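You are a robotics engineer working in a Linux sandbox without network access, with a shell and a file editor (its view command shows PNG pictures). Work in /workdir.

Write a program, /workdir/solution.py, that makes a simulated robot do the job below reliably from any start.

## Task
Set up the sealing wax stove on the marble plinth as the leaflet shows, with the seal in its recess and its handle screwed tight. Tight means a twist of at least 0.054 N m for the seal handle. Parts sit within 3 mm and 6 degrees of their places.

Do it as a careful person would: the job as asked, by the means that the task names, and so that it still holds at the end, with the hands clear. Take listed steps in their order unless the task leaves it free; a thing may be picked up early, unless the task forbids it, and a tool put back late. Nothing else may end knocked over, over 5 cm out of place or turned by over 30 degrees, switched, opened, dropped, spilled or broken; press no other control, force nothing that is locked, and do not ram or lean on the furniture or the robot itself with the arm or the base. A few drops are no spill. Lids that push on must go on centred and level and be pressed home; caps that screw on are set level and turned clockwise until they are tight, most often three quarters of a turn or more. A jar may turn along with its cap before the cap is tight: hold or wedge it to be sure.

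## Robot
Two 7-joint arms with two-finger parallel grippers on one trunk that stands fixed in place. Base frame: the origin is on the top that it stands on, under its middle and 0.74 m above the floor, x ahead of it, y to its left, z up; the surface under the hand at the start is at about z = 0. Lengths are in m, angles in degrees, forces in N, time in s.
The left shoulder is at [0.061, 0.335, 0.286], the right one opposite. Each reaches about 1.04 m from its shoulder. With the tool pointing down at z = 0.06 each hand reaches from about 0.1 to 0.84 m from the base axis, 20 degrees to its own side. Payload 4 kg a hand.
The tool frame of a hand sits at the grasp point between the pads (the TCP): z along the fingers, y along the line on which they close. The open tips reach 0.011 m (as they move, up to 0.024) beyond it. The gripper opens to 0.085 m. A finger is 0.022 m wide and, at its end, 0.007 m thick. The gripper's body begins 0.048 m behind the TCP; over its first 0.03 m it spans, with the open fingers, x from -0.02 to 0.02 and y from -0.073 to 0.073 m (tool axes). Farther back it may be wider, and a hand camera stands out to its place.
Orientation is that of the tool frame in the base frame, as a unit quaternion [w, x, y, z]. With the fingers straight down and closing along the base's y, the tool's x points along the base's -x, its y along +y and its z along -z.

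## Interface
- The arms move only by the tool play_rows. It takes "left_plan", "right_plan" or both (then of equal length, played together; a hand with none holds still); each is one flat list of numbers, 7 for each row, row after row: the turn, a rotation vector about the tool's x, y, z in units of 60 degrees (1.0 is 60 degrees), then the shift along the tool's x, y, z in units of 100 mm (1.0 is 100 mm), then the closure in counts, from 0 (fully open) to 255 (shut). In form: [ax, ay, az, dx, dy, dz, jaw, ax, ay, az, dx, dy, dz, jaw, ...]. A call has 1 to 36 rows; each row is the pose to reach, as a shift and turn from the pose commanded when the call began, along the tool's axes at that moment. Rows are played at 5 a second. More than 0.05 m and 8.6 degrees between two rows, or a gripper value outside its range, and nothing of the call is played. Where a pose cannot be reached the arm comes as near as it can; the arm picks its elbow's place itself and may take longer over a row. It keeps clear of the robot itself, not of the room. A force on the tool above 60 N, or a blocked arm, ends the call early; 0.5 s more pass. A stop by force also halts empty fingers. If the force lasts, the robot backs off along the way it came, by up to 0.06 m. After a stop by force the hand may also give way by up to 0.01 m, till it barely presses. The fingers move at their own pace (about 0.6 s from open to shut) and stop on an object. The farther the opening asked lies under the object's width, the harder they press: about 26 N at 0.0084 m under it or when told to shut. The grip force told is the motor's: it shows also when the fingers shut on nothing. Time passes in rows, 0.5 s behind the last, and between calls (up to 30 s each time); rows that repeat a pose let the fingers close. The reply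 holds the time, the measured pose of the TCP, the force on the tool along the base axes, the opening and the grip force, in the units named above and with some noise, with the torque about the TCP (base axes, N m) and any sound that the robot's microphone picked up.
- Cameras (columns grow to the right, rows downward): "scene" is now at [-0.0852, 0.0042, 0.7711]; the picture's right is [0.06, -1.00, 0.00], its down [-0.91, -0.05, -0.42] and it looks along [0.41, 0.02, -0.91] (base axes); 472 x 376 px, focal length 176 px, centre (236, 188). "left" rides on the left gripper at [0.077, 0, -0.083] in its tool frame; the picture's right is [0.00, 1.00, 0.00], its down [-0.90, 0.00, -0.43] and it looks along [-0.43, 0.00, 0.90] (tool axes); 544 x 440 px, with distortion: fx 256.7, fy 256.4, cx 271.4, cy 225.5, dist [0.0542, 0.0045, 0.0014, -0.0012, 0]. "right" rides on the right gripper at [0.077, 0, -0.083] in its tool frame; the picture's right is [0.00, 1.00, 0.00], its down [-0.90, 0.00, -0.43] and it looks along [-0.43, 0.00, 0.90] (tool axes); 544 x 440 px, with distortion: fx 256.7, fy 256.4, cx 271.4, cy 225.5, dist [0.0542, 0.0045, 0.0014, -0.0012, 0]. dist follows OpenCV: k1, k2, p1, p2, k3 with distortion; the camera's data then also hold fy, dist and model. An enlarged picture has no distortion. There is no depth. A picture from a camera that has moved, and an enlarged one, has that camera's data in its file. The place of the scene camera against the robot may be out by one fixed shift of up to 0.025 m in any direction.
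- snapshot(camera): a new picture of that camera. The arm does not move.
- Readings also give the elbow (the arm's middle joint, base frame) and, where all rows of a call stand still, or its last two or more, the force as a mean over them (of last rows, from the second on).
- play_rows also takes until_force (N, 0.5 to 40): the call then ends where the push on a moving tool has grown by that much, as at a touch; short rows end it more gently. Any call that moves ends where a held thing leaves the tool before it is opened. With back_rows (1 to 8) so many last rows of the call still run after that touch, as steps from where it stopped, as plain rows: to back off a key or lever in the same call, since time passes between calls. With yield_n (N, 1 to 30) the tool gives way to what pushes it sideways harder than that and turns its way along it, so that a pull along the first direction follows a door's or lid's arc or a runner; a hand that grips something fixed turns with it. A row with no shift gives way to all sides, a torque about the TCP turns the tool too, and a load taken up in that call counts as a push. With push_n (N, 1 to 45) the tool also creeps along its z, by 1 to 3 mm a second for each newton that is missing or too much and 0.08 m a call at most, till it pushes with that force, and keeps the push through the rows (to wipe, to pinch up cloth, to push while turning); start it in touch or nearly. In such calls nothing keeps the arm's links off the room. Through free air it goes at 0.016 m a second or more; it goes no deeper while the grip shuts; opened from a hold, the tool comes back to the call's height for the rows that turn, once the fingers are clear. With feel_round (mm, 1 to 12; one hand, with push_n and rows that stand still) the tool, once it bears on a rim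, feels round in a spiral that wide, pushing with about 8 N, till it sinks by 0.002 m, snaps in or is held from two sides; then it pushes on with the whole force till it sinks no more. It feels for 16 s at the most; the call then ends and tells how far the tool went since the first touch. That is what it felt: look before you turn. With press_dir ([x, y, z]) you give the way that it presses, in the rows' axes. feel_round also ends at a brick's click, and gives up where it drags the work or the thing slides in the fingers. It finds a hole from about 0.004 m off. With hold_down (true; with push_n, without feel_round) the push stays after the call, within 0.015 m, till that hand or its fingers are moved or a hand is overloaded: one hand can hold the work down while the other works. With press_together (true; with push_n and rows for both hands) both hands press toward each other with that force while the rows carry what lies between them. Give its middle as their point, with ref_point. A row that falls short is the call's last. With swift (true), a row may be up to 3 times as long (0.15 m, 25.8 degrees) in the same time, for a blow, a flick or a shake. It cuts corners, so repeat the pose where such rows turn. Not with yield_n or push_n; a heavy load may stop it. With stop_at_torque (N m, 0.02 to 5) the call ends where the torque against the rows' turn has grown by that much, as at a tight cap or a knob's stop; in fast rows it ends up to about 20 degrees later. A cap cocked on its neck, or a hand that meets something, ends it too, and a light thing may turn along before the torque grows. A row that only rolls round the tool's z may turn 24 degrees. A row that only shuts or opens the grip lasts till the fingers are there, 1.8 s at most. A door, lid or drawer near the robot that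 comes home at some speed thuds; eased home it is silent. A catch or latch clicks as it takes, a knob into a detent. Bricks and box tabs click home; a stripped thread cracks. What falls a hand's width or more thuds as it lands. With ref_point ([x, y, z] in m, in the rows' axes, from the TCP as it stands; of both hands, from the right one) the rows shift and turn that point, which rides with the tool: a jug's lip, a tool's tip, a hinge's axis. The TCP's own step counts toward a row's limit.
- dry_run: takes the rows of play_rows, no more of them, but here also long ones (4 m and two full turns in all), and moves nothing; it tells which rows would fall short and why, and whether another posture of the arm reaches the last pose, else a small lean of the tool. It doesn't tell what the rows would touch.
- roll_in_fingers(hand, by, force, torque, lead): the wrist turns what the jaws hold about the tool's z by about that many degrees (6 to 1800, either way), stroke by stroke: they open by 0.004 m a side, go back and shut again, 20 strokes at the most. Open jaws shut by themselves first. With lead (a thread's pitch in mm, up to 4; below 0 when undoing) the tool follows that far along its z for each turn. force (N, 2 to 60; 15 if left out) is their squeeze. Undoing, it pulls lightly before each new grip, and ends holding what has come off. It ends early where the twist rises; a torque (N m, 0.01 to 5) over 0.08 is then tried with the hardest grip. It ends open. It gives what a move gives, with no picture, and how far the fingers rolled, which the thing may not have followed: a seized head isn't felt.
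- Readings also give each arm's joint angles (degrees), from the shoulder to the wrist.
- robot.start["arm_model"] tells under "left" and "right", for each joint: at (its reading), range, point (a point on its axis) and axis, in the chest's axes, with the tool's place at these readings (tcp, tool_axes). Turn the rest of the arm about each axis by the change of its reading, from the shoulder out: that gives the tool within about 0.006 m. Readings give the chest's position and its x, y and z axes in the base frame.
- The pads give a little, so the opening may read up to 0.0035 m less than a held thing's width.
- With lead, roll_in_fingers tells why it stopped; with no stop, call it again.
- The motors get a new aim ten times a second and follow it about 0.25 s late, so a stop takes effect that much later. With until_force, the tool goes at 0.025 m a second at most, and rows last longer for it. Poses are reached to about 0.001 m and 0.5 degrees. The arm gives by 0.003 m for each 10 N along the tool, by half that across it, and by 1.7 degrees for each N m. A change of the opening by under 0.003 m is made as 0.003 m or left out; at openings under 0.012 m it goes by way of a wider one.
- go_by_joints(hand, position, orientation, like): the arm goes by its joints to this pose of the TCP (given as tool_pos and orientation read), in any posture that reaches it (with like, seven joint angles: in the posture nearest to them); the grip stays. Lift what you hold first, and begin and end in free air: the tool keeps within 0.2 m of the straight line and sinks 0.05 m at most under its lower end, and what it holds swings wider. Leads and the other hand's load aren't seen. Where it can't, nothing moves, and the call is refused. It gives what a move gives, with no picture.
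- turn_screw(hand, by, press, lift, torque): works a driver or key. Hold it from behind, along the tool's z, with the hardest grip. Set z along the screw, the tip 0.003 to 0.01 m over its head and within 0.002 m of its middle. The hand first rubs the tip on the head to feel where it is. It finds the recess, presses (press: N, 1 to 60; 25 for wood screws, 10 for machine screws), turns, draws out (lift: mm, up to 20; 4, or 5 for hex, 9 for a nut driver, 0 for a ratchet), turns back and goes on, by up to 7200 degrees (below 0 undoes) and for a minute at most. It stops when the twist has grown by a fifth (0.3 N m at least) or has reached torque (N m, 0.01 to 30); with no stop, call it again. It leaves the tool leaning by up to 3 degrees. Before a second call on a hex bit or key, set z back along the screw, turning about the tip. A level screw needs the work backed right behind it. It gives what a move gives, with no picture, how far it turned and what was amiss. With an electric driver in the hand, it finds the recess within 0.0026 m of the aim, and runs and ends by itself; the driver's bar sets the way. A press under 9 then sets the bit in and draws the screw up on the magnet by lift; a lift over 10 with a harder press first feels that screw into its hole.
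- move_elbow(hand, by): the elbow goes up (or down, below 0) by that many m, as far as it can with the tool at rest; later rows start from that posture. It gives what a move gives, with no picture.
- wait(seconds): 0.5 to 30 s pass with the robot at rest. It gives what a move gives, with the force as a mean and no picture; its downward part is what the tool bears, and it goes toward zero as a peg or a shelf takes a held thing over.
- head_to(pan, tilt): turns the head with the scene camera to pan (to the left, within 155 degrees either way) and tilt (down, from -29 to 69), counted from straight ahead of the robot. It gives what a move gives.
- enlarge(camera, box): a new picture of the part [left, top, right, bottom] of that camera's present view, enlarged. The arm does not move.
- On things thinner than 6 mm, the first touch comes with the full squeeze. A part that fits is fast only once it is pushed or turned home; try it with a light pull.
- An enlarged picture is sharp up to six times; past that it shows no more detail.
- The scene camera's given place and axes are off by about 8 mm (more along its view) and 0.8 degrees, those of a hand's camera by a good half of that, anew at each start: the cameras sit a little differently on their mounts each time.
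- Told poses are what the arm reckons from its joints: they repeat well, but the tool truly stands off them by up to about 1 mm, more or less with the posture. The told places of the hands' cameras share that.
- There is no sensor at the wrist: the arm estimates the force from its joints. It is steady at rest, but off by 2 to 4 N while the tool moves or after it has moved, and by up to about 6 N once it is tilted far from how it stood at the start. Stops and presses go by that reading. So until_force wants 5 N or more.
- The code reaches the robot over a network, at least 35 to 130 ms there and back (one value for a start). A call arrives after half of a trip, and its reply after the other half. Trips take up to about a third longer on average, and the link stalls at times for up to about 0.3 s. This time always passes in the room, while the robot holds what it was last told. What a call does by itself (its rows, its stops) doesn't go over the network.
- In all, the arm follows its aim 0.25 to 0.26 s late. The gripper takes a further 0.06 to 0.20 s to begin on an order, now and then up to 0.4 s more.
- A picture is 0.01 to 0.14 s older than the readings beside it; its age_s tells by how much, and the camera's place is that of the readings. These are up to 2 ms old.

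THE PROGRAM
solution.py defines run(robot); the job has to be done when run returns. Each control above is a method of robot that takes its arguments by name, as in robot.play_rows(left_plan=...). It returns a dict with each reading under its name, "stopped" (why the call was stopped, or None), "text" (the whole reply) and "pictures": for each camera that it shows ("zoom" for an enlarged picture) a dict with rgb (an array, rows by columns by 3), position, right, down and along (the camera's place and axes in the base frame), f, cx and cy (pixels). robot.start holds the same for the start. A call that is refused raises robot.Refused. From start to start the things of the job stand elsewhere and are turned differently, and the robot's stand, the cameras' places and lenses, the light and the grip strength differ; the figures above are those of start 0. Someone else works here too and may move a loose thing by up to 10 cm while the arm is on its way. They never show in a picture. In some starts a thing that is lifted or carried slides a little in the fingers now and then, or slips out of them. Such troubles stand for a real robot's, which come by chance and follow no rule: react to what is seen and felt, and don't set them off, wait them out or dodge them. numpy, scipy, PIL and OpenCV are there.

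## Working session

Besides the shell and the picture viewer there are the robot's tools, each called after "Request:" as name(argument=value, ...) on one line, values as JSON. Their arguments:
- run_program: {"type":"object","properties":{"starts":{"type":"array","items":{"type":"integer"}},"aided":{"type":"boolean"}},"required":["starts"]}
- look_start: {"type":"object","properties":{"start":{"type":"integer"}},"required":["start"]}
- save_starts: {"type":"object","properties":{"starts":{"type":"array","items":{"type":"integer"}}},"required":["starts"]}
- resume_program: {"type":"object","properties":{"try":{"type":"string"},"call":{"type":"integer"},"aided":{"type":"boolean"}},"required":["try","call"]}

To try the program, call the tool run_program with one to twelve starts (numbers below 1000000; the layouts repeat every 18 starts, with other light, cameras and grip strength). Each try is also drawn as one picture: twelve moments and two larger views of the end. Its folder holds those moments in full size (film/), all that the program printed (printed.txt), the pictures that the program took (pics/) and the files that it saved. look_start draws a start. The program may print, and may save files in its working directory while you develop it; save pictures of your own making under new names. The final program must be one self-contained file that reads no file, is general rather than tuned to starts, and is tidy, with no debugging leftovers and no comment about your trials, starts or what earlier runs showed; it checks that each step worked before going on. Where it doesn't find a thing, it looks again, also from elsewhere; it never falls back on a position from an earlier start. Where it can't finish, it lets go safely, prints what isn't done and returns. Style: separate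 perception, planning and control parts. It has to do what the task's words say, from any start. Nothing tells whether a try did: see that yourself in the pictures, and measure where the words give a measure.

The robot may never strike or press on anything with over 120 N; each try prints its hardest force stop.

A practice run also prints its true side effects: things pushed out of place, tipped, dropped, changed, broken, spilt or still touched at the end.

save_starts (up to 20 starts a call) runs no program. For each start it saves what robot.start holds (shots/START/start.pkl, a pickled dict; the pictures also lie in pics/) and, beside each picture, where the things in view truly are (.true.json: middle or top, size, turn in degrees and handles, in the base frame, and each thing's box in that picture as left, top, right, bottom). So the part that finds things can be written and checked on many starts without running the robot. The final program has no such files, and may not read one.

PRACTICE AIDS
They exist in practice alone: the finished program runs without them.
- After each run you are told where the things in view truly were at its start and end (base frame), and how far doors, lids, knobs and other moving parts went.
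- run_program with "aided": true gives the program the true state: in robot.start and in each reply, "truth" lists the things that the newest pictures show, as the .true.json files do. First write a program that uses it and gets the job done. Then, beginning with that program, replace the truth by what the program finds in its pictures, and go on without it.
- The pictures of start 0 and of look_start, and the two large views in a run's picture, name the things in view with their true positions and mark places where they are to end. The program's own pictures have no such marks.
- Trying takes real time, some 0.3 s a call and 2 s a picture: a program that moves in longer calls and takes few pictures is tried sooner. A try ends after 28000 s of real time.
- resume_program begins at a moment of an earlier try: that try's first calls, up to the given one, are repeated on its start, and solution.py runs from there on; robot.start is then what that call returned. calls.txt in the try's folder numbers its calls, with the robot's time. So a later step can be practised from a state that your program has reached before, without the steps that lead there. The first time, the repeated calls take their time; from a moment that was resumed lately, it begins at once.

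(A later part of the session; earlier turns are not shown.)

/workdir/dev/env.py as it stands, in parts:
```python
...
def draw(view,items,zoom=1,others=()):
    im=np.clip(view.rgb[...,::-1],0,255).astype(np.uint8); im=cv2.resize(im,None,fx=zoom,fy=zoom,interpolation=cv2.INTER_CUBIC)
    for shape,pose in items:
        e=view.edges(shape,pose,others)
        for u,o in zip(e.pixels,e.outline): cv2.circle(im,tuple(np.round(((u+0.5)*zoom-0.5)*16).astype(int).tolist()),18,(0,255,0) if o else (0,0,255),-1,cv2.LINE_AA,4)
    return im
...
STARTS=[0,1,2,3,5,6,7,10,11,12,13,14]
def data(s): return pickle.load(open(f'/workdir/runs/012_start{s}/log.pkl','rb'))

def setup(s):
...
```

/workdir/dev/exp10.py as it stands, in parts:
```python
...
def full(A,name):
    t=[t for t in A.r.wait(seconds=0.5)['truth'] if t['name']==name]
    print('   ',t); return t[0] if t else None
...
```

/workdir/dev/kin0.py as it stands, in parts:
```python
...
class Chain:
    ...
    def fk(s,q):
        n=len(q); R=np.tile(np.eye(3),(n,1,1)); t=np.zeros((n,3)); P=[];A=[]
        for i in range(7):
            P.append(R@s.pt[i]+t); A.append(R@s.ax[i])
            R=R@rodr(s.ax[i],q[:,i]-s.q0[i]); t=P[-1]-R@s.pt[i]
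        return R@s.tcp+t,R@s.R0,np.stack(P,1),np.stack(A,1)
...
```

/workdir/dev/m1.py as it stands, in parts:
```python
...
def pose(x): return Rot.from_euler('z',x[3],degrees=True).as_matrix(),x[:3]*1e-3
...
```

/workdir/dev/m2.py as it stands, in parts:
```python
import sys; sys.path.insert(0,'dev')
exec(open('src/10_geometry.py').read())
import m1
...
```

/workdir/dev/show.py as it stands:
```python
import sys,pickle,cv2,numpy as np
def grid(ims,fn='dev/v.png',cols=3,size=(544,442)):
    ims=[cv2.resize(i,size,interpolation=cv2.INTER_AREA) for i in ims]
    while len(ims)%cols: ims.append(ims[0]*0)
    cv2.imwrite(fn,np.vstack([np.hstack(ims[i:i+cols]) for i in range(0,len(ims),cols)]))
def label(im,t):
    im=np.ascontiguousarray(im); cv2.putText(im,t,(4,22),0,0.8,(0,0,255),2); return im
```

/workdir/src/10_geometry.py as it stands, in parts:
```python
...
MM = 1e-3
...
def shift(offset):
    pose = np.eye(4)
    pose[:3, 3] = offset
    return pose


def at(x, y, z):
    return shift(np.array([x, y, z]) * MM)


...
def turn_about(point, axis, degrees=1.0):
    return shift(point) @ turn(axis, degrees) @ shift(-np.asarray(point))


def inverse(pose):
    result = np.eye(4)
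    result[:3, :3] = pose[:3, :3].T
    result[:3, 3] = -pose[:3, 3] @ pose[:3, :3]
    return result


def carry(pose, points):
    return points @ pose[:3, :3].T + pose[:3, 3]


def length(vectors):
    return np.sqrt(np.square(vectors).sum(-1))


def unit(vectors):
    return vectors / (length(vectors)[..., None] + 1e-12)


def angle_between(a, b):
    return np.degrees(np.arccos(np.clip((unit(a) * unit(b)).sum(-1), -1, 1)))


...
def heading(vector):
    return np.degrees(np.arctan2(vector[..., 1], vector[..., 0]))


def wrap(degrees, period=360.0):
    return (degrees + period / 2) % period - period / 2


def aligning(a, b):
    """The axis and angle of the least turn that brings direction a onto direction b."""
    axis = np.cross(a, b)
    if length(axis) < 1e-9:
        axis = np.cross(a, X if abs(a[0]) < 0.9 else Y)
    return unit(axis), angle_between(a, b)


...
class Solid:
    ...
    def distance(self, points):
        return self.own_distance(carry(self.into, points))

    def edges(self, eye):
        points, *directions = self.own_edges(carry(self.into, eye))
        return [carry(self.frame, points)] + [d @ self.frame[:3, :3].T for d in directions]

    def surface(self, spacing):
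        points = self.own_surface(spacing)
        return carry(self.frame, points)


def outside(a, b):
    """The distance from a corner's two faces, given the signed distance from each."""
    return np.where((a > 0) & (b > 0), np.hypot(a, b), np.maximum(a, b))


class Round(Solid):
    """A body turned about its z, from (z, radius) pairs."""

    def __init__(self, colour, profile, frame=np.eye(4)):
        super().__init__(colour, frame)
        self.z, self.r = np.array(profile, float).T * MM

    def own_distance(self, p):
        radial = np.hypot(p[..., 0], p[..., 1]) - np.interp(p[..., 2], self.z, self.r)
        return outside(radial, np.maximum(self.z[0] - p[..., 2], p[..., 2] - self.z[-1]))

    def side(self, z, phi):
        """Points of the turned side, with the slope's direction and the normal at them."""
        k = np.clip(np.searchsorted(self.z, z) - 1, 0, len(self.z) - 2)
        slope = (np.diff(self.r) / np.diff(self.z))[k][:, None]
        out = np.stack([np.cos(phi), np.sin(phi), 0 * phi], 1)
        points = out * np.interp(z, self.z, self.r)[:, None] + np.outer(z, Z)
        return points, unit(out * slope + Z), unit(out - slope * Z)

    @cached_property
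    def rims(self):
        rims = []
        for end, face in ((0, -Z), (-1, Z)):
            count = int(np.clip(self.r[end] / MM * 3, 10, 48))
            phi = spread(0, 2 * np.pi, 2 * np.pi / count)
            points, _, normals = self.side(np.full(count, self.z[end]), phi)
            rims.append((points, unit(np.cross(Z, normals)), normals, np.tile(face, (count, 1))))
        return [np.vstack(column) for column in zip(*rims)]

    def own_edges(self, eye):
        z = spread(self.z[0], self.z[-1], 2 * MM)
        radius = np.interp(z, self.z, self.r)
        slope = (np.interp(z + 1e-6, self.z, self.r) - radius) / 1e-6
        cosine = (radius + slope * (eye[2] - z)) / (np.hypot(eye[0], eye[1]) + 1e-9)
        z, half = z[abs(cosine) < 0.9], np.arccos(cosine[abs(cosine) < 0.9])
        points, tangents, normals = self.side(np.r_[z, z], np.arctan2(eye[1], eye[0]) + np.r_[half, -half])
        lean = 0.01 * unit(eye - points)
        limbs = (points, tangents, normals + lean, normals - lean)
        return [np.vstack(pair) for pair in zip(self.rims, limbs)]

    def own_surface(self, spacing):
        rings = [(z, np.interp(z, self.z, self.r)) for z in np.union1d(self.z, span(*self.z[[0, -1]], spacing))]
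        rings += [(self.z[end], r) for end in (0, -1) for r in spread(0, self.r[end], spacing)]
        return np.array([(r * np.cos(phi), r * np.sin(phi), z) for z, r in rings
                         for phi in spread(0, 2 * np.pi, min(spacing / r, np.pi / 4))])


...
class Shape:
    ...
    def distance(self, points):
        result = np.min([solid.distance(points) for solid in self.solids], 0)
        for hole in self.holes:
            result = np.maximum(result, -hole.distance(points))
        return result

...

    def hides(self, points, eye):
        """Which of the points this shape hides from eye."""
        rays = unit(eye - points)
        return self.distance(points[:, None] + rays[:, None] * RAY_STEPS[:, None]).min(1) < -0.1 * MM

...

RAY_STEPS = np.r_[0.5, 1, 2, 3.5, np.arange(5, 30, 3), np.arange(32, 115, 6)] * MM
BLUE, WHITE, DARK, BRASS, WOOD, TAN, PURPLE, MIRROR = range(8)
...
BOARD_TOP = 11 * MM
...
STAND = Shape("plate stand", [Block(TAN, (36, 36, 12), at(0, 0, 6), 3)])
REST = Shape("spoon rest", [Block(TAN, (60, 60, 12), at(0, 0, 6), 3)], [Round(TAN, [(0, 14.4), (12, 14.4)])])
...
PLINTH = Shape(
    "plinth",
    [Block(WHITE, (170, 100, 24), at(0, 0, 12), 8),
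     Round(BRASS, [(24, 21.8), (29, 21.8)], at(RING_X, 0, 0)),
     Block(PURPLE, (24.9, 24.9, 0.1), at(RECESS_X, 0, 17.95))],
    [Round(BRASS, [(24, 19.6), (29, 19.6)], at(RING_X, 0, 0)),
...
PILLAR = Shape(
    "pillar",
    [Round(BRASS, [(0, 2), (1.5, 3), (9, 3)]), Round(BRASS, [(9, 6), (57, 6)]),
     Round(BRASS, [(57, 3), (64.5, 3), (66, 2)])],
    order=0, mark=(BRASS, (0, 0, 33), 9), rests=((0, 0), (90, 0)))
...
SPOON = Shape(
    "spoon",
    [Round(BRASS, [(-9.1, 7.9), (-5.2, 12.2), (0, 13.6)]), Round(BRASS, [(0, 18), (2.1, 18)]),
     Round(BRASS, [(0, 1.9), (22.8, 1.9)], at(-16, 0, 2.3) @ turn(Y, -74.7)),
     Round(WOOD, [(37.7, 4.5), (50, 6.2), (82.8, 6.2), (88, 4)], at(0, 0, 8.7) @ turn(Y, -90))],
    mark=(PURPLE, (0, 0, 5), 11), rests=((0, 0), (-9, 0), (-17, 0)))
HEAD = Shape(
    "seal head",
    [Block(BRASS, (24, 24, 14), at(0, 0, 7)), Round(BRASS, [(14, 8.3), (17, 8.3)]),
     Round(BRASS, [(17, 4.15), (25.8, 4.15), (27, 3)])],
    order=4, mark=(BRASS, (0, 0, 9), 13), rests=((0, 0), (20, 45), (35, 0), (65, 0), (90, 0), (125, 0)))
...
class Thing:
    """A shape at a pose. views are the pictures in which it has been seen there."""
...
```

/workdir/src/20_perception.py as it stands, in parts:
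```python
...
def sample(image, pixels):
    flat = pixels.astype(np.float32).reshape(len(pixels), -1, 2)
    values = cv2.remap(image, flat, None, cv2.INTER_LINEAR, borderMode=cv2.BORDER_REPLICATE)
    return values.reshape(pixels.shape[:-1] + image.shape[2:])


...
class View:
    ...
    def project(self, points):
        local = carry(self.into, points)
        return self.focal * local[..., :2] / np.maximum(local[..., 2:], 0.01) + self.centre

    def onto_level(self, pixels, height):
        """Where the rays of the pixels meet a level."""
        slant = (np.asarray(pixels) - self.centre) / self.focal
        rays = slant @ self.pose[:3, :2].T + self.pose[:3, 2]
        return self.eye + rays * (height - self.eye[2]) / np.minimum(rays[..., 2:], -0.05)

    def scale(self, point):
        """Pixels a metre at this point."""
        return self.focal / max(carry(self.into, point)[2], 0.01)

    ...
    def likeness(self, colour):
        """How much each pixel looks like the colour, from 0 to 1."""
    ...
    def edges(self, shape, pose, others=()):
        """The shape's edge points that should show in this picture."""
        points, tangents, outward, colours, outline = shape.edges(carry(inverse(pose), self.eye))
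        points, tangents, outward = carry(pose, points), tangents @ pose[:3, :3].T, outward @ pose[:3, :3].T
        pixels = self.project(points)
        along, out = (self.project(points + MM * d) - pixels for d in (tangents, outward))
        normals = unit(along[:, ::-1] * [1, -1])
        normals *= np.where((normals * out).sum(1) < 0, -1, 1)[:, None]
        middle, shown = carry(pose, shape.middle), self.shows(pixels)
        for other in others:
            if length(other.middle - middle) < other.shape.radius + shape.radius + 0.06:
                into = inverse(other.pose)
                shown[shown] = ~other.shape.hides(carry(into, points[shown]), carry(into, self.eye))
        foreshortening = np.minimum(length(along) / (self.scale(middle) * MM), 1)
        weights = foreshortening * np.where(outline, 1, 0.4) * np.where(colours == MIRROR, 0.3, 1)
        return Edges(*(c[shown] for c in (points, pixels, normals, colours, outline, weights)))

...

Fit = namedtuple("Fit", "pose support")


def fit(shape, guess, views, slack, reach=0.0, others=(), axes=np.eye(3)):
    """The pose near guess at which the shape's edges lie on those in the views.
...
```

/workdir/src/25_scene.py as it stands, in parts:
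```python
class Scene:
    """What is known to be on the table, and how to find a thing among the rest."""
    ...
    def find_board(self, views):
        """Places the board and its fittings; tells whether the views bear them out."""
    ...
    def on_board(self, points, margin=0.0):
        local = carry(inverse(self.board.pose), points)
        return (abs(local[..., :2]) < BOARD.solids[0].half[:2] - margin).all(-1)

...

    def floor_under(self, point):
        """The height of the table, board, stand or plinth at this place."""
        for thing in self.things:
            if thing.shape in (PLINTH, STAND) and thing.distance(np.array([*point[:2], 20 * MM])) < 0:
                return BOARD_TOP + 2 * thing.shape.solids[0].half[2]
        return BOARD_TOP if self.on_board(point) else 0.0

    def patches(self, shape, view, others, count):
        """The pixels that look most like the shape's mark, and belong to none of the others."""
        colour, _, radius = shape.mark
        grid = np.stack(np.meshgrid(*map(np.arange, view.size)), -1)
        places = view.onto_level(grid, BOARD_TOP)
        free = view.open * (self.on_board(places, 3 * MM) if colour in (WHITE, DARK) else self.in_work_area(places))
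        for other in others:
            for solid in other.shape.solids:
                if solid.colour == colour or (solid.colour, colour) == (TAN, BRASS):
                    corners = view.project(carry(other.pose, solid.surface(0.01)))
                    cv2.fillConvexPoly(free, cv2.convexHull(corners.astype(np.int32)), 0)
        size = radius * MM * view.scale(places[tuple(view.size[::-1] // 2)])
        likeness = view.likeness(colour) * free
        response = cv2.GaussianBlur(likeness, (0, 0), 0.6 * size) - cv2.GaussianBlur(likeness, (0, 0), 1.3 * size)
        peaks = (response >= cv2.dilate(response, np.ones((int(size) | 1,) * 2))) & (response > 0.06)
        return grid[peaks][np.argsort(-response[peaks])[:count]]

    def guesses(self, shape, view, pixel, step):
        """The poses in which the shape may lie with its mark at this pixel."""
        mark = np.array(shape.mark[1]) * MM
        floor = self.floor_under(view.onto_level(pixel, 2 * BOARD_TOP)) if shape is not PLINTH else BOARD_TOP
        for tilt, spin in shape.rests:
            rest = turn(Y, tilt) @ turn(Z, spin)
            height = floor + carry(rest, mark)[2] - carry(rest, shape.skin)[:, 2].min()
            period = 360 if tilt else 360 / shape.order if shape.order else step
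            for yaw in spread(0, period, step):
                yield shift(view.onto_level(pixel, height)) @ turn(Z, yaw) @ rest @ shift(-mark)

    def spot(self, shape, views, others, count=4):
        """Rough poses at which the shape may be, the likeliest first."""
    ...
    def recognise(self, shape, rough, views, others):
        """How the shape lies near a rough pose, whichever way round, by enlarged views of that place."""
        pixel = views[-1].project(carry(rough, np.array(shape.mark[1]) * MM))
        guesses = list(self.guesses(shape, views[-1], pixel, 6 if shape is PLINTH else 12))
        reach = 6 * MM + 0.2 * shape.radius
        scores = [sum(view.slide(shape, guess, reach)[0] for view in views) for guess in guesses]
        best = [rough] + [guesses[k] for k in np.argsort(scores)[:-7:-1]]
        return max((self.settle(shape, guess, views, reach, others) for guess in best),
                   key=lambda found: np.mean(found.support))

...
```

View /workdir/dev/v.png

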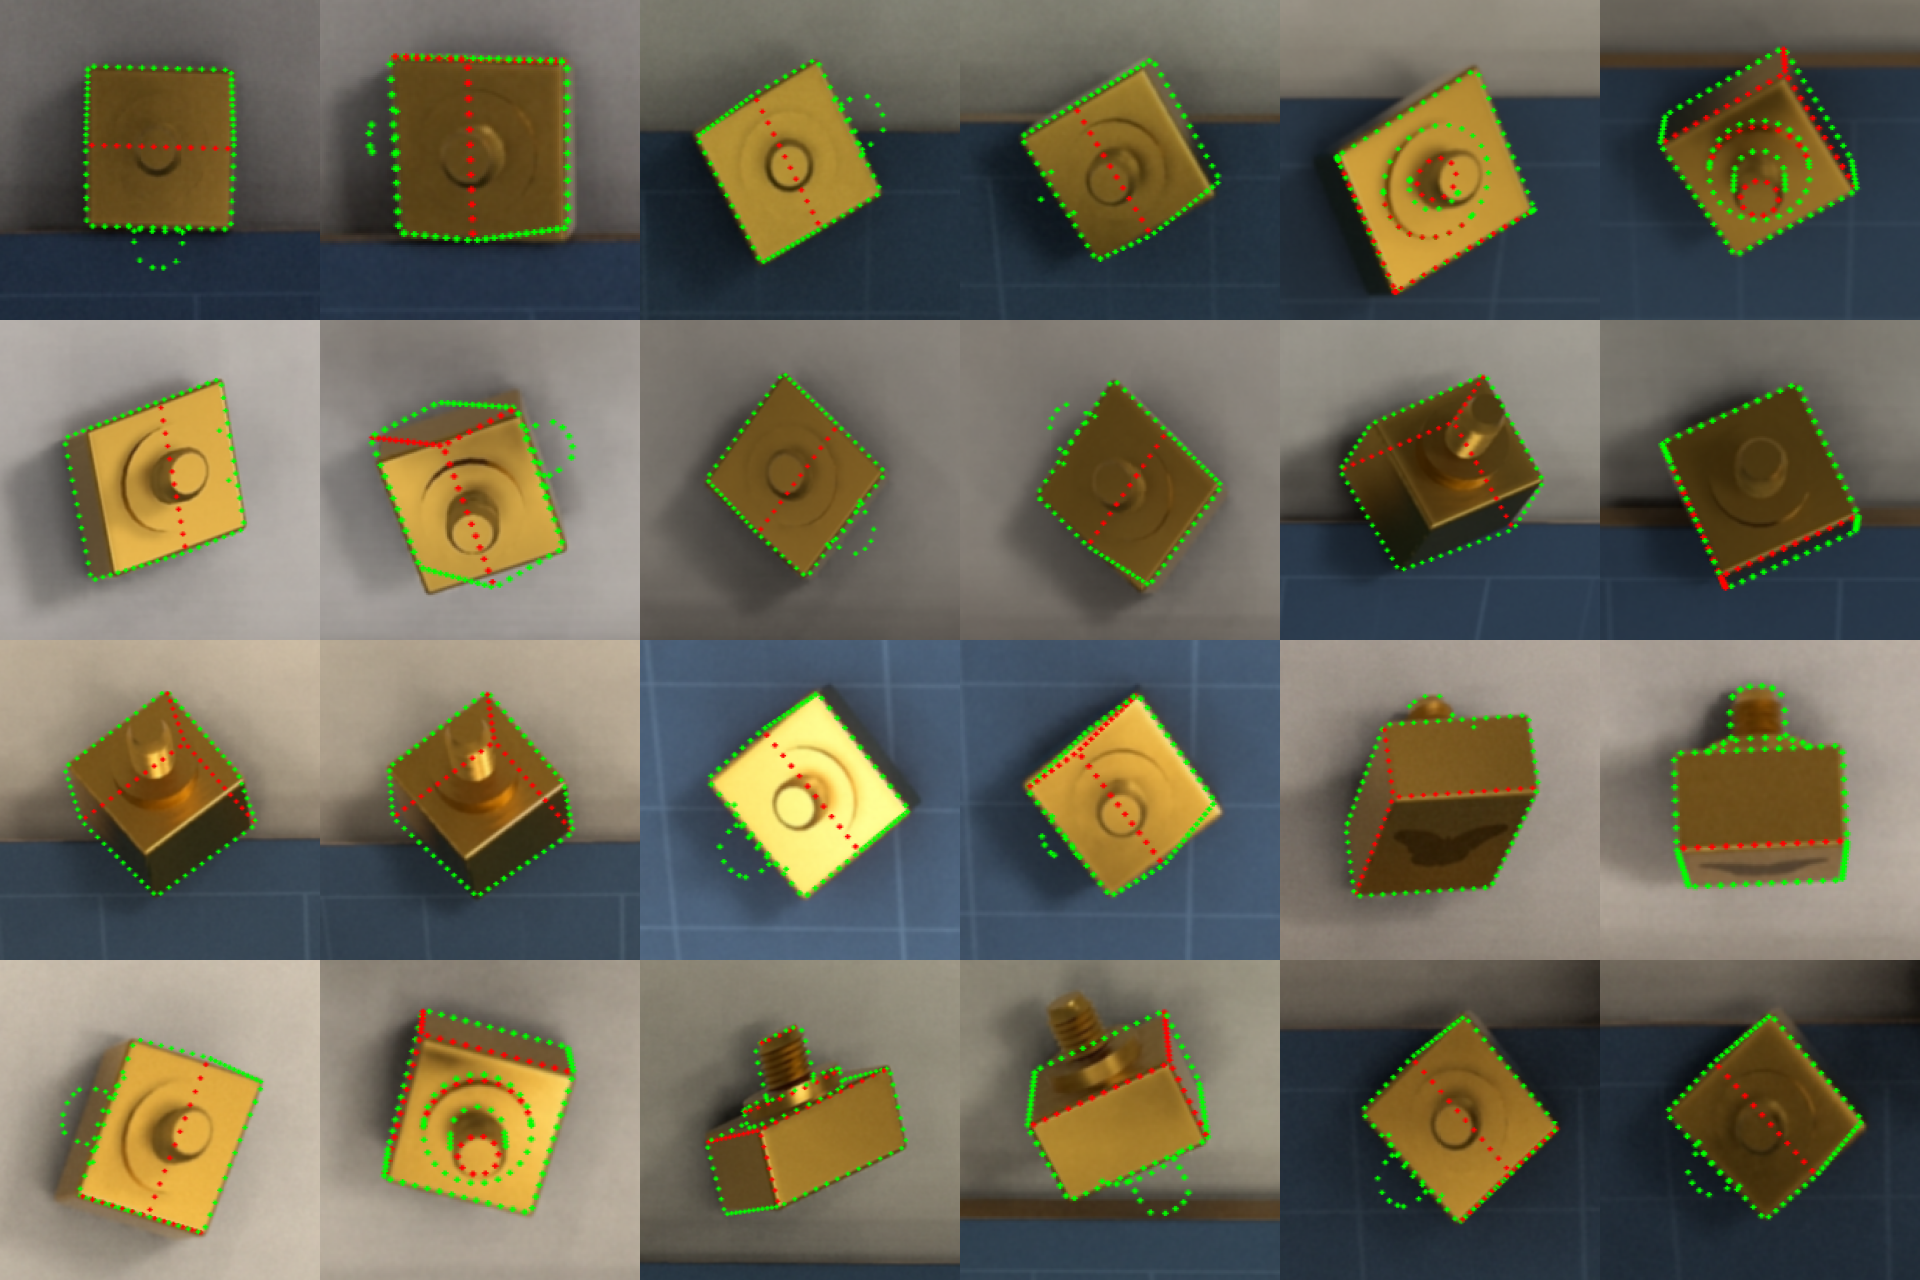

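```bash
cd /workdir; python - <<'E'
p='src/10_geometry.py'; s=open(p).read()
old=s[s.index('    def edges(self, eye):\n        """The edge points that show'):s.index('RAY_STEPS =')]
new='''    def edges(self, eye):
        """The edge points that show from eye: points, tangents, outward, colours, on the outline."""
        columns = []
        for solid in self.solids + self.holes:
            points, tangents, first, second = solid.edges(eye)
            hollow = solid in self.holes
            first = -first if hollow else first
            facing = [np.einsum("ij,ij->i", normal, eye - points) > 0 for normal in (first, second)]
            shown = facing[1] & (second[:, 2] ** 2 > 0.9) if hollow else facing[0] | facing[1]
            outline = facing[0] != facing[1]
            for other in self.solids:
                if not hollow and other is not solid and other.colour == solid.colour:
                    outline[outline] = ~meets(other, points[outline], points[outline] - eye)
            colours = np.full(len(points), solid.colour)
            columns.append([c[shown] for c in (points, tangents, first + second, colours, outline)])
        columns = [np.concatenate(column) for column in zip(*columns)]
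        shown = ~meets(self, columns[0], eye - columns[0])
        return [column[shown] for column in columns]


def meets(body, points, directions):
    """Which of the rays from the points run into the body."""
    return body.distance(points[:, None] + unit(directions)[:, None] * RAY_STEPS[:, None]).min(1) < -0.1 * MM


'''
s=s.replace(old,new)
old=s[s.index('    def hides(self'):s.index('    def edges(self, eye):\n        """The edge points that show')]
s=s.replace(old,'')
open(p,'w').write(s)
p='src/20_perception.py'; s=open(p).read()
s=s.replace('''                into = inverse(other.pose)
                shown[shown] = ~other.shape.hides(carry(into, points[shown]), carry(into, self.eye))
''','''                shown[shown] = ~meets(other, points[shown], self.eye - points[shown])
''')
s=s.replace('''

Fit = namedtuple''','''
    @cached_property
    def ridges(self):
        """The pixels on the picture's edges, and how plain each is."""
        grey = np.log(cv2.GaussianBlur(self.rgb, (0, 0), 0.8).mean(2) + 25)
        slopes = [cv2.Sobel(grey, cv2.CV_32F, *order, scale=1 / 8) for order in ((1, 0), (0, 1))]
        rows, columns = np.nonzero(cv2.Canny(*(np.int16(1e4 * slope) for slope in slopes), 80, 140, L2gradient=True))
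        return np.c_[columns, rows], np.tanh(np.hypot(*slopes)[rows, columns] / 0.025)

    def explained(self, shape, pose, others=()):
        """The share of the picture's edges of the shape's colour near it that the shape accounts for."""
        edges, middle = self.edges(shape, pose, others), carry(pose, shape.middle)
        pixels, plain = self.ridges
        coloured = sample(cv2.dilate(self.likeness(shape.solids[0].colour), np.ones((5, 5))), pixels)
        near = (length(pixels - self.project(middle)) < 1.5 * shape.radius * self.scale(middle)) & (coloured > 0.5)
        offsets = (pixels[near, None] - edges.pixels) / (MM * self.scale(middle))
        across = (offsets * edges.normals).sum(2)
        match = np.exp(-(across / 0.8) ** 2 - (length(offsets) / 2.5) ** 4).max(1, initial=0)
        return plain[near] @ match / (plain[near].sum() + 1)


Fit = namedtuple''')
open(p,'w').write(s)
p='src/25_scene.py'; s=open(p).read()
old=s[s.index('    def floor_under'):s.index('    def patches')]
new='''    def floors(self, points):
        """The height of the table, or of the board or a flat top on it, under each point."""
        heights = BOARD_TOP * self.on_board(points)
        for thing in self.things:
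            if thing.shape in (PLINTH, STAND, REST):
                top = BOARD_TOP + 2 * thing.shape.solids[0].half[2]
                inside = thing.shape.solids[0].distance(carry(inverse(thing.pose), points * [1, 1, 0] + 20 * MM * Z)) < 0
                heights = np.where(inside, top, heights)
        return heights

'''
s=s.replace(old,new)
s=s.replace("floor = self.floor_under(view.onto_level(pixel, 2 * BOARD_TOP)) if","floor = self.floors(view.onto_level(pixel, 2 * BOARD_TOP)) if")
old=s[s.index('        best = [rough] +'):]
new='''        ranked = [guesses[k] for k in np.argsort(scores)[::-1]]
        tilts = [round(guess[2, 2], 2) for guess in ranked]
        best = [guess for k, guess in enumerate(ranked) if tilts[:k].count(tilts[k]) < 2]

        def merit(found):
            return np.mean([support * view.explained(shape, found.pose, others)
                            for view, support in zip(views, found.support)])

        self.debug = [(merit(f), f) for f in (self.settle(shape, guess, views, reach, others) for guess in [rough] + best)]
        return max(self.debug, key=lambda e: e[0])[1]

    def settle(self, shape, guess, views, reach, others):
        """Fits a thing at rest: freely at first, then on its floor, and level where it nearly is."""
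        if shape is PLINTH:
            return fit(shape, guess, views, (20, 20, 1, 0.2, 0.2, 15), reach, others)
        thing = Thing(shape, fit(shape, guess, views, (20, 20, 2, 8, 8, 15), reach, others).pose)
        axis, lean = aligning(thing.pose[:3, 2], Z)
        level = lean < 6 and shape is not SPOON
        if level:
            thing.pose = turn_about(thing.middle, axis, lean) @ thing.pose
        drop = min(np.unique(self.floors(carry(thing.pose, shape.skin))) - thing.bottom, key=abs)
        ray = thing.middle - views[-1].eye
        thing.pose = shift(ray * drop / min(ray[2], -0.5 * length(ray))) @ thing.pose
        return fit(shape, thing.pose, views, (20, 20, 0.4, *[0.2 if level else 3] * 2, 10), 3 * MM, others)
'''
s=s.replace(old,new)
open(p,'w').write(s)
E
cat > dev/t5.py <<'E'
from env import *
ims=[]
for s in [int(a) for a in sys.argv[1:]] or STARTS:
    d,V=setup(s); W=V['wide']; n='square seal head'; shape=HEAD
    sc=Scene(); q=sc.find_board(W); tr=d['truth'][n]
    for h in sc.things[:4]: sc.things.append(Thing(PILLAR,h.pose@at(0,0,3)))
    c=sc.spot(shape,W,sc.things); pose=min(c,key=lambda e:length(e[1][:2,3]-tr['centre'][:2]))[1]
    far=min(V['far '+n],key=lambda v:abs(v.eye[1]-pose[1,3])); near=V['near '+n][0]
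    for views in ([far],[far,near]):
        t=time.time(); f=sc.recognise(shape,pose,views,sc.things); pose=f.pose; th=Thing(shape,pose)
        L=[];seen=[]
        for m,g in sorted(sc.debug,key=lambda e:-e[0]):
            if all(angle_between(g.pose[:3,2],z)>12 for z in seen): seen.append(g.pose[:3,2]); L.append(f"t{angle_between(g.pose[:3,2],Z):.0f} m{m:.2f} q{np.mean(g.support):.2f}")
        print(s,len(views),'true',tr['tilt'],(th.middle[:2]-tr['centre'][:2])/MM,f'z{th.bottom/MM:.1f}',' | '.join(L[:3]),f'{time.time()-t:.1f}s')
        im=draw(views[-1],[(shape,pose)]); u=views[-1].project(th.middle).astype(int); h=int(views[-1].scale(th.middle)*0.03)
        ims.append(cv2.copyMakeBorder(im,h,h,h,h,0)[u[1]:u[1]+2*h,u[0]:u[0]+2*h])
pickle.dump(ims,open('/tmp/pics%s.pkl'%sys.argv[1],'wb'))
E
cat > dev/par.sh <<'E'
export OMP_NUM_THREADS=1 OPENBLAS_NUM_THREADS=1
(python dev/$1 0 1 2 3 5 6 > /tmp/a.txt 2>&1 & python dev/$1 7 10 11 12 13 14 > /tmp/b.txt 2>&1; wait); cat /tmp/a.txt /tmp/b.txt
E
sh dev/par.sh t5.py
```

```text
0 1 true 0 [0.27 1.49] z-0.1 t0 m0.37 q0.65 | t118 m0.24 q0.60 | t62 m0.22 q0.50 1.2s
0 2 true 0 [-0.05  0.61] z-0.1 t0 m0.32 q0.61 | t63 m0.18 q0.43 | t32 m0.17 q0.41 2.2s
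1 1 true 0 [0.77 0.1 ] z11.0 t0 m0.36 q0.51 | t117 m0.28 q0.56 | t67 m0.25 q0.45 1.1s
1 2 true 0 [0.18 0.27] z10.8 t0 m0.34 q0.52 | t33 m0.20 q0.39 | t23 m0.18 q0.35 2.2s
2 1 true 0 [-1.18  0.8 ] z10.9 t0 m0.41 q0.56 | t29 m0.24 q0.49 | t71 m0.21 q0.42 1.2s
2 2 true 0 [-1.19  0.48] z10.8 t0 m0.31 q0.52 | t30 m0.14 q0.33 | t33 m0.12 q0.36 2.3s
3 1 true 0 [-1.75  0.32] z-0.0 t0 m0.47 q0.64 | t27 m0.27 q0.50 | t96 m0.26 q0.58 1.2s
3 2 true 0 [-0.36  0.07] z0.1 t0 m0.33 q0.61 | t32 m0.15 q0.37 | t29 m0.15 q0.35 2.2s
5 1 true 0 [-2.31 -0.48] z-0.0 t0 m0.34 q0.50 | t15 m0.27 q0.45 | t110 m0.27 q0.55 1.1s
5 2 true 0 [-0.77 -0.51] z-0.1 t0 m0.25 q0.51 | t126 m0.20 q0.53 | t66 m0.18 q0.42 2.3s
6 1 true 35 [-0.65  1.03] z-0.1 t34 m0.39 q0.69 | t53 m0.23 q0.53 | t32 m0.22 q0.48 1.2s
6 2 true 35 [-0.4  0.4] z-0.1 t35 m0.35 q0.61 | t145 m0.18 q0.60 | t10 m0.17 q0.39 2.3s
7 1 true 34 [0.08 0.04] z-0.2 t35 m0.41 q0.61 | t30 m0.19 q0.37 | t137 m0.14 q0.44 1.2s
7 2 true 34 [-0.38 -0.02] z-0.4 t34 m0.40 q0.60 | t30 m0.18 q0.39 | t136 m0.16 q0.52 2.4s
10 1 true 0 [-1.42  0.44] z11.0 t0 m0.33 q0.45 | t77 m0.25 q0.45 | t23 m0.24 q0.39 1.1s
10 2 true 0 [-0.76 -0.18] z10.9 t0 m0.29 q0.44 | t14 m0.18 q0.36 | t128 m0.16 q0.46 2.4s
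11 1 true 126 [ 0.18 -0.27] z-0.2 t125 m0.29 q0.66 | t56 m0.27 q0.51 | t37 m0.17 q0.35 1.3s
11 2 true 126 [-0.39 -0.06] z-0.2 t127 m0.28 q0.63 | t55 m0.22 q0.44 | t89 m0.15 q0.32 2.3s
12 1 true 0 [-2.25  0.55] z-0.0 t0 m0.35 q0.48 | t97 m0.21 q0.48 | t82 m0.20 q0.40 1.1s
12 2 true 0 [-0.96 -0.41] z2.5 t1 m0.27 q0.49 | t28 m0.15 q0.35 | t127 m0.13 q0.39 2.2s
13 1 true 90 [-1.27  1.47] z-0.1 t93 m0.29 q0.55 | t0 m0.17 q0.34 | t111 m0.10 q0.33 1.2s
13 2 true 90 [-1.64  0.96] z0.4 t89 m0.27 q0.51 | t62 m0.15 q0.34 | t40 m0.15 q0.33 2.3s
14 1 true 0 [-1.16  0.53] z10.9 t0 m0.40 q0.55 | t70 m0.27 q0.48 | t122 m0.27 q0.56 1.2s
14 2 true 0 [-0.28  0.18] z10.9 t0 m0.34 q0.56 | t27 m0.24 q0.44 | t70 m0.21 q0.44 2.3s
```

```bash
cd /workdir; cat > dev/t6.py <<'E'
from env import *
NAMES={PLINTH:'marble plinth',TEA_LIGHT:'tea light',PLATE:'stove plate',SPOON:'melting spoon',HEAD:'square seal head',HANDLE:'seal handle'}
for s in [int(a) for a in sys.argv[1:]][:4]:
    d,V=setup(s); W=V['wide']
    sc=Scene(); q=sc.find_board(W); tr=d['truth']
    line=f'{s}:'
    for h in sc.things[:4]:
        v=[v[0] for k,v in V.items() if k.startswith('near pillar')][0]
        if length(v.eye[:2]-h.pose[:2,3])<0.5:
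            g=h.pose@at(0,0,3); f=fit(PILLAR,g,[W[0]],(5,5,0.5,1,1,1),0.004,sc.things); line+=f' w{f.support[0]:.2f}'
            f=fit(PILLAR,g,[v],(5,5,0.5,1,1,1),0.004,sc.things); line+=f'/n{f.support[0]:.2f} {(f.pose-g)[:2,3]/MM}' if f.support[0] else ''
    print(line)
    for shape in (PLINTH,PLATE,TEA_LIGHT,SPOON,HANDLE,HEAD,PILLAR):
        line=f'  {shape.name[-6:]:6}'
        for k,vs in V.items():
            if k.startswith('far'):
                far=max(vs,key=lambda v:-length(v.eye[:2]-tr[k[4:]]['centre'][:2]))
                c=sc.spot(shape,[far],sc.things,count=1)
                if c:
                    f=sc.recognise(shape,c[0][1],[far],sc.things); m=max(e[0] for e in sc.debug)
                    ok=shape in NAMES and length(carry(f.pose,shape.middle)[:2]-tr[NAMES[shape]]['centre'][:2])<0.012
                    line+=f" {'*' if ok else ''}{k[-5:]} q{f.support[0]:.2f} m{m:.2f}|"
        print(line)
E
sh dev/par.sh t6.py | cut -c1-190
```

```text
0: w0.64/n0.59 [-0.71 -1.57] w0.76/n0.65 [-0.53 -1.73] w0.73/n0.63 [-1.   -1.72] w0.75
  plinth light q0.07 m0.00| *linth q0.80 m0.22| 26 28 q0.22 m0.03|
  plate  *plate q0.71 m0.50| *linth q0.79 m0.47|
   light *light q0.86 m0.18| linth q0.23 m0.03| *26 28 q0.85 m0.23|
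  spoon  linth q0.06 m0.00| *spoon q0.76 m0.35|
  handle *andle q0.70 m0.38| light q0.20 m0.03| 26 28 q0.17 m0.02| spoon q0.15 m0.02|
  l head andle q0.31 m0.15| linth q0.23 m0.05| 26 28 q0.24 m0.08| * head q0.65 m0.37| spoon q0.27 m0.09|
  pillar andle q0.28 m0.12| linth q0.16 m0.02| 26 28 q0.65 m0.33|  head q0.24 m0.04| spoon q0.17 m0.02|
1: w0.70/n0.60 [-0.73 -0.07] w0.58/n0.63 [-0.82 -0.24] w0.77/n0.68 [-1.11  0.12] w0.76
  plinth light q0.08 m0.01| *linth q0.76 m0.18|
  plate  *plate q0.68 m0.57| linth q0.22 m0.04|
   light *light q0.80 m0.28| plate q0.18 m0.02| linth q0.37 m0.04|
  spoon  linth q0.05 m0.00| *spoon q0.74 m0.38|
  handle *andle q0.67 m0.37| spoon q0.25 m0.03|
  l head plate q0.46 m0.22| linth q0.18 m0.04| * head q0.51 m0.36| andle q0.29 m0.17| spoon q0.29 m0.11|
  pillar plate q0.50 m0.33| linth q0.18 m0.02|  head q0.22 m0.06| andle q0.24 m0.09| spoon q0.19 m0.02|
2: w0.60/n0.59 [ 1.15 -1.37] w0.57/n0.67 [ 1.21 -1.51] w0.72/n0.69 [ 0.92 -1.44] w0.67
  plinth plate q0.07 m0.01| *linth q0.68 m0.14| 21 18 q0.10 m0.01| spoon q0.56 m0.10|
  plate  *plate q0.60 m0.52| spoon q0.24 m0.06|
   light *light q0.80 m0.29| plate q0.26 m0.03| linth q0.22 m0.03| *21 18 q0.81 m0.25| spoon q0.38 m0.05|
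  spoon  linth q0.05 m0.01| *spoon q0.79 m0.40|
  handle light q0.20 m0.00| linth q0.26 m0.00| 21 18 q0.11 m0.01| *andle q0.61 m0.30| spoon q0.20 m0.02|
  l head * head q0.56 m0.41| linth q0.18 m0.06| andle q0.33 m0.17| spoon q0.27 m0.10|
  pillar  head q0.21 m0.04| plate q0.67 m0.58| linth q0.19 m0.02| andle q0.21 m0.08| spoon q0.20 m0.03|
3: w0.64/n0.56 [ 2.17 -1.28] w0.48/n0.62 [ 2.42 -1.21] w0.75/n0.64 [ 2.3  -1.57] w0.73
  plinth *light q0.75 m0.09| *linth q0.80 m0.23|
  plate  *plate q0.62 m0.51| linth q0.24 m0.05| *26 18 q0.82 m0.65|
   light *light q0.80 m0.26| plate q0.14 m0.03| *linth q0.80 m0.27|
  spoon  linth q0.05 m0.00| *spoon q0.73 m0.31|
  handle plate q0.09 m0.00| 26 18 q0.14 m0.02| *andle q0.78 m0.45| spoon q0.17 m0.03|
  l head * head q0.64 m0.47| light q0.14 m0.06| plate q0.33 m0.17| linth q0.44 m0.25| andle q0.33 m0.18| spoon q0.26 m0.08|
  pillar  head q0.27 m0.06| light q0.08 m0.01| plate q0.68 m0.49| linth q0.33 m0.15| 26 18 q0.67 m0.54| andle q0.27 m0.11| spoon q0.26 m0.04|
7: w0.67/n0.61 [-1.45 -0.05] w0.66/n0.65 [-1.31 -0.17] w0.78/n0.69 [-1.6  -0.18] w0.79
  plinth light q0.13 m0.01| plate q0.08 m0.01| *linth q0.79 m0.25| 26 17 q0.15 m0.01|
  plate  *plate q0.63 m0.53|
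   light *light q0.82 m0.32| plate q0.19 m0.03| linth q0.38 m0.04| *26 17 q0.76 m0.34|
  spoon  linth q0.05 m0.00| *spoon q0.70 m0.30|
  handle * head q0.52 m0.00| *andle q0.64 m0.40| spoon q0.23 m0.03|
  l head plate q0.46 m0.21| linth q0.22 m0.05| * head q0.61 m0.41| andle q0.22 m0.11| spoon q0.27 m0.09|
  pillar plate q0.65 m0.40| linth q0.19 m0.02|  head q0.23 m0.04| andle q0.25 m0.10| spoon q0.22 m0.03|
10: w0.72/n0.59 [ 0.71 -0.29] w0.65/n0.63 [ 0.91 -0.49] w0.78/n0.68 [ 0.4  -0.49] w0.77
  plinth light q0.05 m0.00| *linth q0.78 m0.21|
  plate  *plate q0.67 m0.56| linth q0.27 m0.10|
   light *light q0.80 m0.29| plate q0.20 m0.03| linth q0.39 m0.05|
  spoon  linth q0.06 m0.01| *spoon q0.68 m0.37|
  handle light q0.31 m0.05| * head q0.20 m0.03| *andle q0.73 m0.42| spoon q0.23 m0.05|
  l head light q0.29 m0.17| plate q0.36 m0.18| linth q0.21 m0.05| * head q0.45 m0.33| andle q0.26 m0.15| spoon q0.24 m0.09|
  pillar light q0.69 m0.56| plate q0.62 m0.40| linth q0.17 m0.02|  head q0.33 m0.11| andle q0.33 m0.15| spoon q0.22 m0.03|
11: w0.71/n0.60 [-3.07  1.13] w0.78/n0.66 [-3.02  0.92] w0.75/n0.60 [-3.41  1.1 ] w0.79
  plinth *light q0.82 m0.22| *linth q0.82 m0.21|
  plate  *light q0.77 m0.36| *plate q0.73 m0.55| *linth q0.80 m0.50|
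   light andle q0.26 m0.03| *light q0.80 m0.20| plate q0.61 m0.11| *linth q0.80 m0.24|
  spoon  *spoon q0.70 m0.32| linth q0.06 m0.00|
  handle *andle q0.69 m0.33| spoon q0.20 m0.03| 26 28 q0.17 m0.01|
  l head * head q0.66 m0.29| andle q0.32 m0.15| spoon q0.28 m0.09| linth q0.17 m0.04| 26 28 q0.24 m0.08|
  pillar  head q0.35 m0.09| andle q0.28 m0.13| spoon q0.20 m0.04| linth q0.18 m0.02| 26 28 q0.65 m0.35|
12: w0.35/n0.62 [ 1.95 -0.76] w0.69/n0.67 [ 2.15 -0.9 ] w0.81/n0.66 [ 1.86 -1.02] w0.81
  plinth light q0.07 m0.00| plate q0.06 m0.01| *linth q0.71 m0.23|
  plate  *light q0.82 m0.61| *plate q0.64 m0.55|
   light *light q0.84 m0.30| *plate q0.83 m0.33| linth q0.39 m0.05| 26 18 q0.24 m0.02|
  spoon  linth q0.05 m0.01| *spoon q0.64 m0.32|
  handle light q0.33 m0.17| 26 18 q0.16 m0.02| *andle q0.68 m0.32| spoon q0.18 m0.04|
  l head * head q0.48 m0.35| light q0.24 m0.14| plate q0.34 m0.16| linth q0.15 m0.04| andle q0.25 m0.13| spoon q0.22 m0.08|
  pillar  head q0.24 m0.06| light q0.69 m0.51| plate q0.69 m0.40| linth q0.13 m0.01| andle q0.31 m0.13| spoon q0.16 m0.03|
```

```bash
cd /workdir; cat > /tmp/k.py <<'E'
import sys; sys.path.insert(0,'/workdir/dev')
from env import *
exec(open('/workdir/dev/lib0.py').read().split('class Arm')[0]); exec(open('/workdir/dev/kin0.py').read())
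for s in (0,1,5,12):
  st=data(s)['start']
  for side in ('left','right'):
    m=st['arm_model'][side]
    if s==0: print(side,{k:np.round(v,3).tolist() for k,v in m.items()})
    ch=Chain(st,side); q=np.radians(st[side+'_joint angles'])[None].copy(); q[0,6]=0
    p,R,P,A=ch.fk(q); f=P[0,5]-P[0,3]
    print(s,side,st[side+'_joint angles'],'tool x heading at q7=0 less forearm heading',wrap(heading(R[0,:,0])-heading(f)).round(1),'axis7',A[0,6])
E
python /tmp/k.py
```

```text
Traceback (most recent call last):
  File "/tmp/k.py", line 8, in <module>
    if s==0: print(side,{k:np.round(v,3).tolist() for k,v in m.items()})
                           ~~~~~~~~^^^^^
numpy._core._exceptions._UFuncOutputCastingError: Cannot cast ufunc 'multiply' output from dtype('float64') to dtype('bool') with casting rule 'same_kind'
```

```bash
cd /workdir; sed -i 's/{k:np.round(v,3).tolist() for k,v in m.items()}/m/' /tmp/k.py; python /tmp/k.py
```

```text
left {'at': [9.46, 31.23, 46.05, 80.89, -22.45, 77.36, -142.65], 'range': [[-175.0, 175.0], [-126.0, 126.0], [-175.0, 175.0], [2.0, 145.0], [-175.0, 175.0], [-117.0, 117.0], [-175.0, 175.0]], 'point': [[0.06, 0.33, -0.1283], [0.0609, 0.3353, 0.0], [0.1695, 0.3237, 0.1799], [0.2803, 0.3007, 0.3574], [0.4451, 0.419, 0.3092], [0.5274, 0.4815, 0.2859], [0.5273, 0.4814, 0.1185]], 'axis': [[0.0, 0.0, -1.0], [0.1643, 0.9864, 0.0], [0.5115, -0.0852, 0.8551], [-0.4932, 0.7857, 0.3733], [0.7758, 0.5914, -0.2199], [-0.6061, 0.7954, 0.0008], [-0.0014, 0.0, -1.0]], 'slides': [False, False, False, False, False, False, False], 'tcp': [0.5271, 0.4814, -0.0236], 'tool_axes': [[-1.0, 0.0008, 0.0014], [0.0008, 1.0, 0.0], [-0.0014, 0.0, -1.0]]}
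0 left [9.5, 31.2, 46.1, 80.9, -22.5, 77.4, -142.6] tool x heading at q7=0 less forearm heading 1.1 axis7 [-0. -0. -1.]
right {'at': [34.29, 15.97, -10.4, 83.98, 2.88, 80.31, 135.22], 'range': [[-175.0, 175.0], [-126.0, 126.0], [-175.0, 175.0], [2.0, 145.0], [-175.0, 175.0], [-117.0, 117.0], [-175.0, 175.0]], 'point': [[0.06, -0.33, -0.1283], [0.063, -0.3344, 0.0], [0.1144, -0.3071, 0.2023], [0.1578, -0.2699, 0.4049], [0.2992, -0.1207, 0.3701], [0.3732, -0.047, 0.3523], [0.3731, -0.0468, 0.1848]], 'axis': [[0.0, 0.0, 1.0], [-0.5634, 0.8262, 0.0], [-0.2273, -0.155, -0.9614], [-0.6975, 0.7149, 0.0496], [-0.6997, -0.6943, 0.1683], [-0.7044, 0.7098, 0.0001], [0.0, -0.0001, 1.0]], 'slides': [False, False, False, False, False, False, False], 'tcp': [0.3731, -0.0468, 0.0428], 'tool_axes': [[-1.0, -0.0001, 0.0], [-0.0001, 1.0, 0.0001], [0.0, 0.0001, -1.0]]}
0 right [34.3, 16.0, -10.4, 84.0, 2.9, 80.3, 135.2] tool x heading at q7=0 less forearm heading -1.2 axis7 [0. 0. 1.]
1 left [-26.6, 6.4, -45.4, 92.1, 4.6, 83.4, 160.8] tool x heading at q7=0 less forearm heading 1.2 axis7 [ 0.  0. -1.]
1 right [-18.3, 33.0, -56.3, 84.6, 27.7, 77.3, 140.2] tool x heading at q7=0 less forearm heading -1.1 axis7 [0. 0. 1.]
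5 left [-7.3, 13.0, -31.9, 100.6, 7.3, 68.5, 153.3] tool x heading at q7=0 less forearm heading 1.3 axis7 [-0. -0. -1.]
5 right [-31.2, 33.1, -69.2, 87.5, 31.1, 80.9, 140.1] tool x heading at q7=0 less forearm heading -1.0 axis7 [-0. -0.  1.]
12 left [-36.0, 33.4, -70.7, 93.4, 32.3, 76.6, 140.5] tool x heading at q7=0 less forearm heading 1.0 axis7 [ 0. -0. -1.]
12 right [-6.2, 17.7, -42.9, 81.7, 12.0, 85.2, 143.7] tool x heading at q7=0 less forearm heading -1.2 axis7 [-0. -0.  1.]
```

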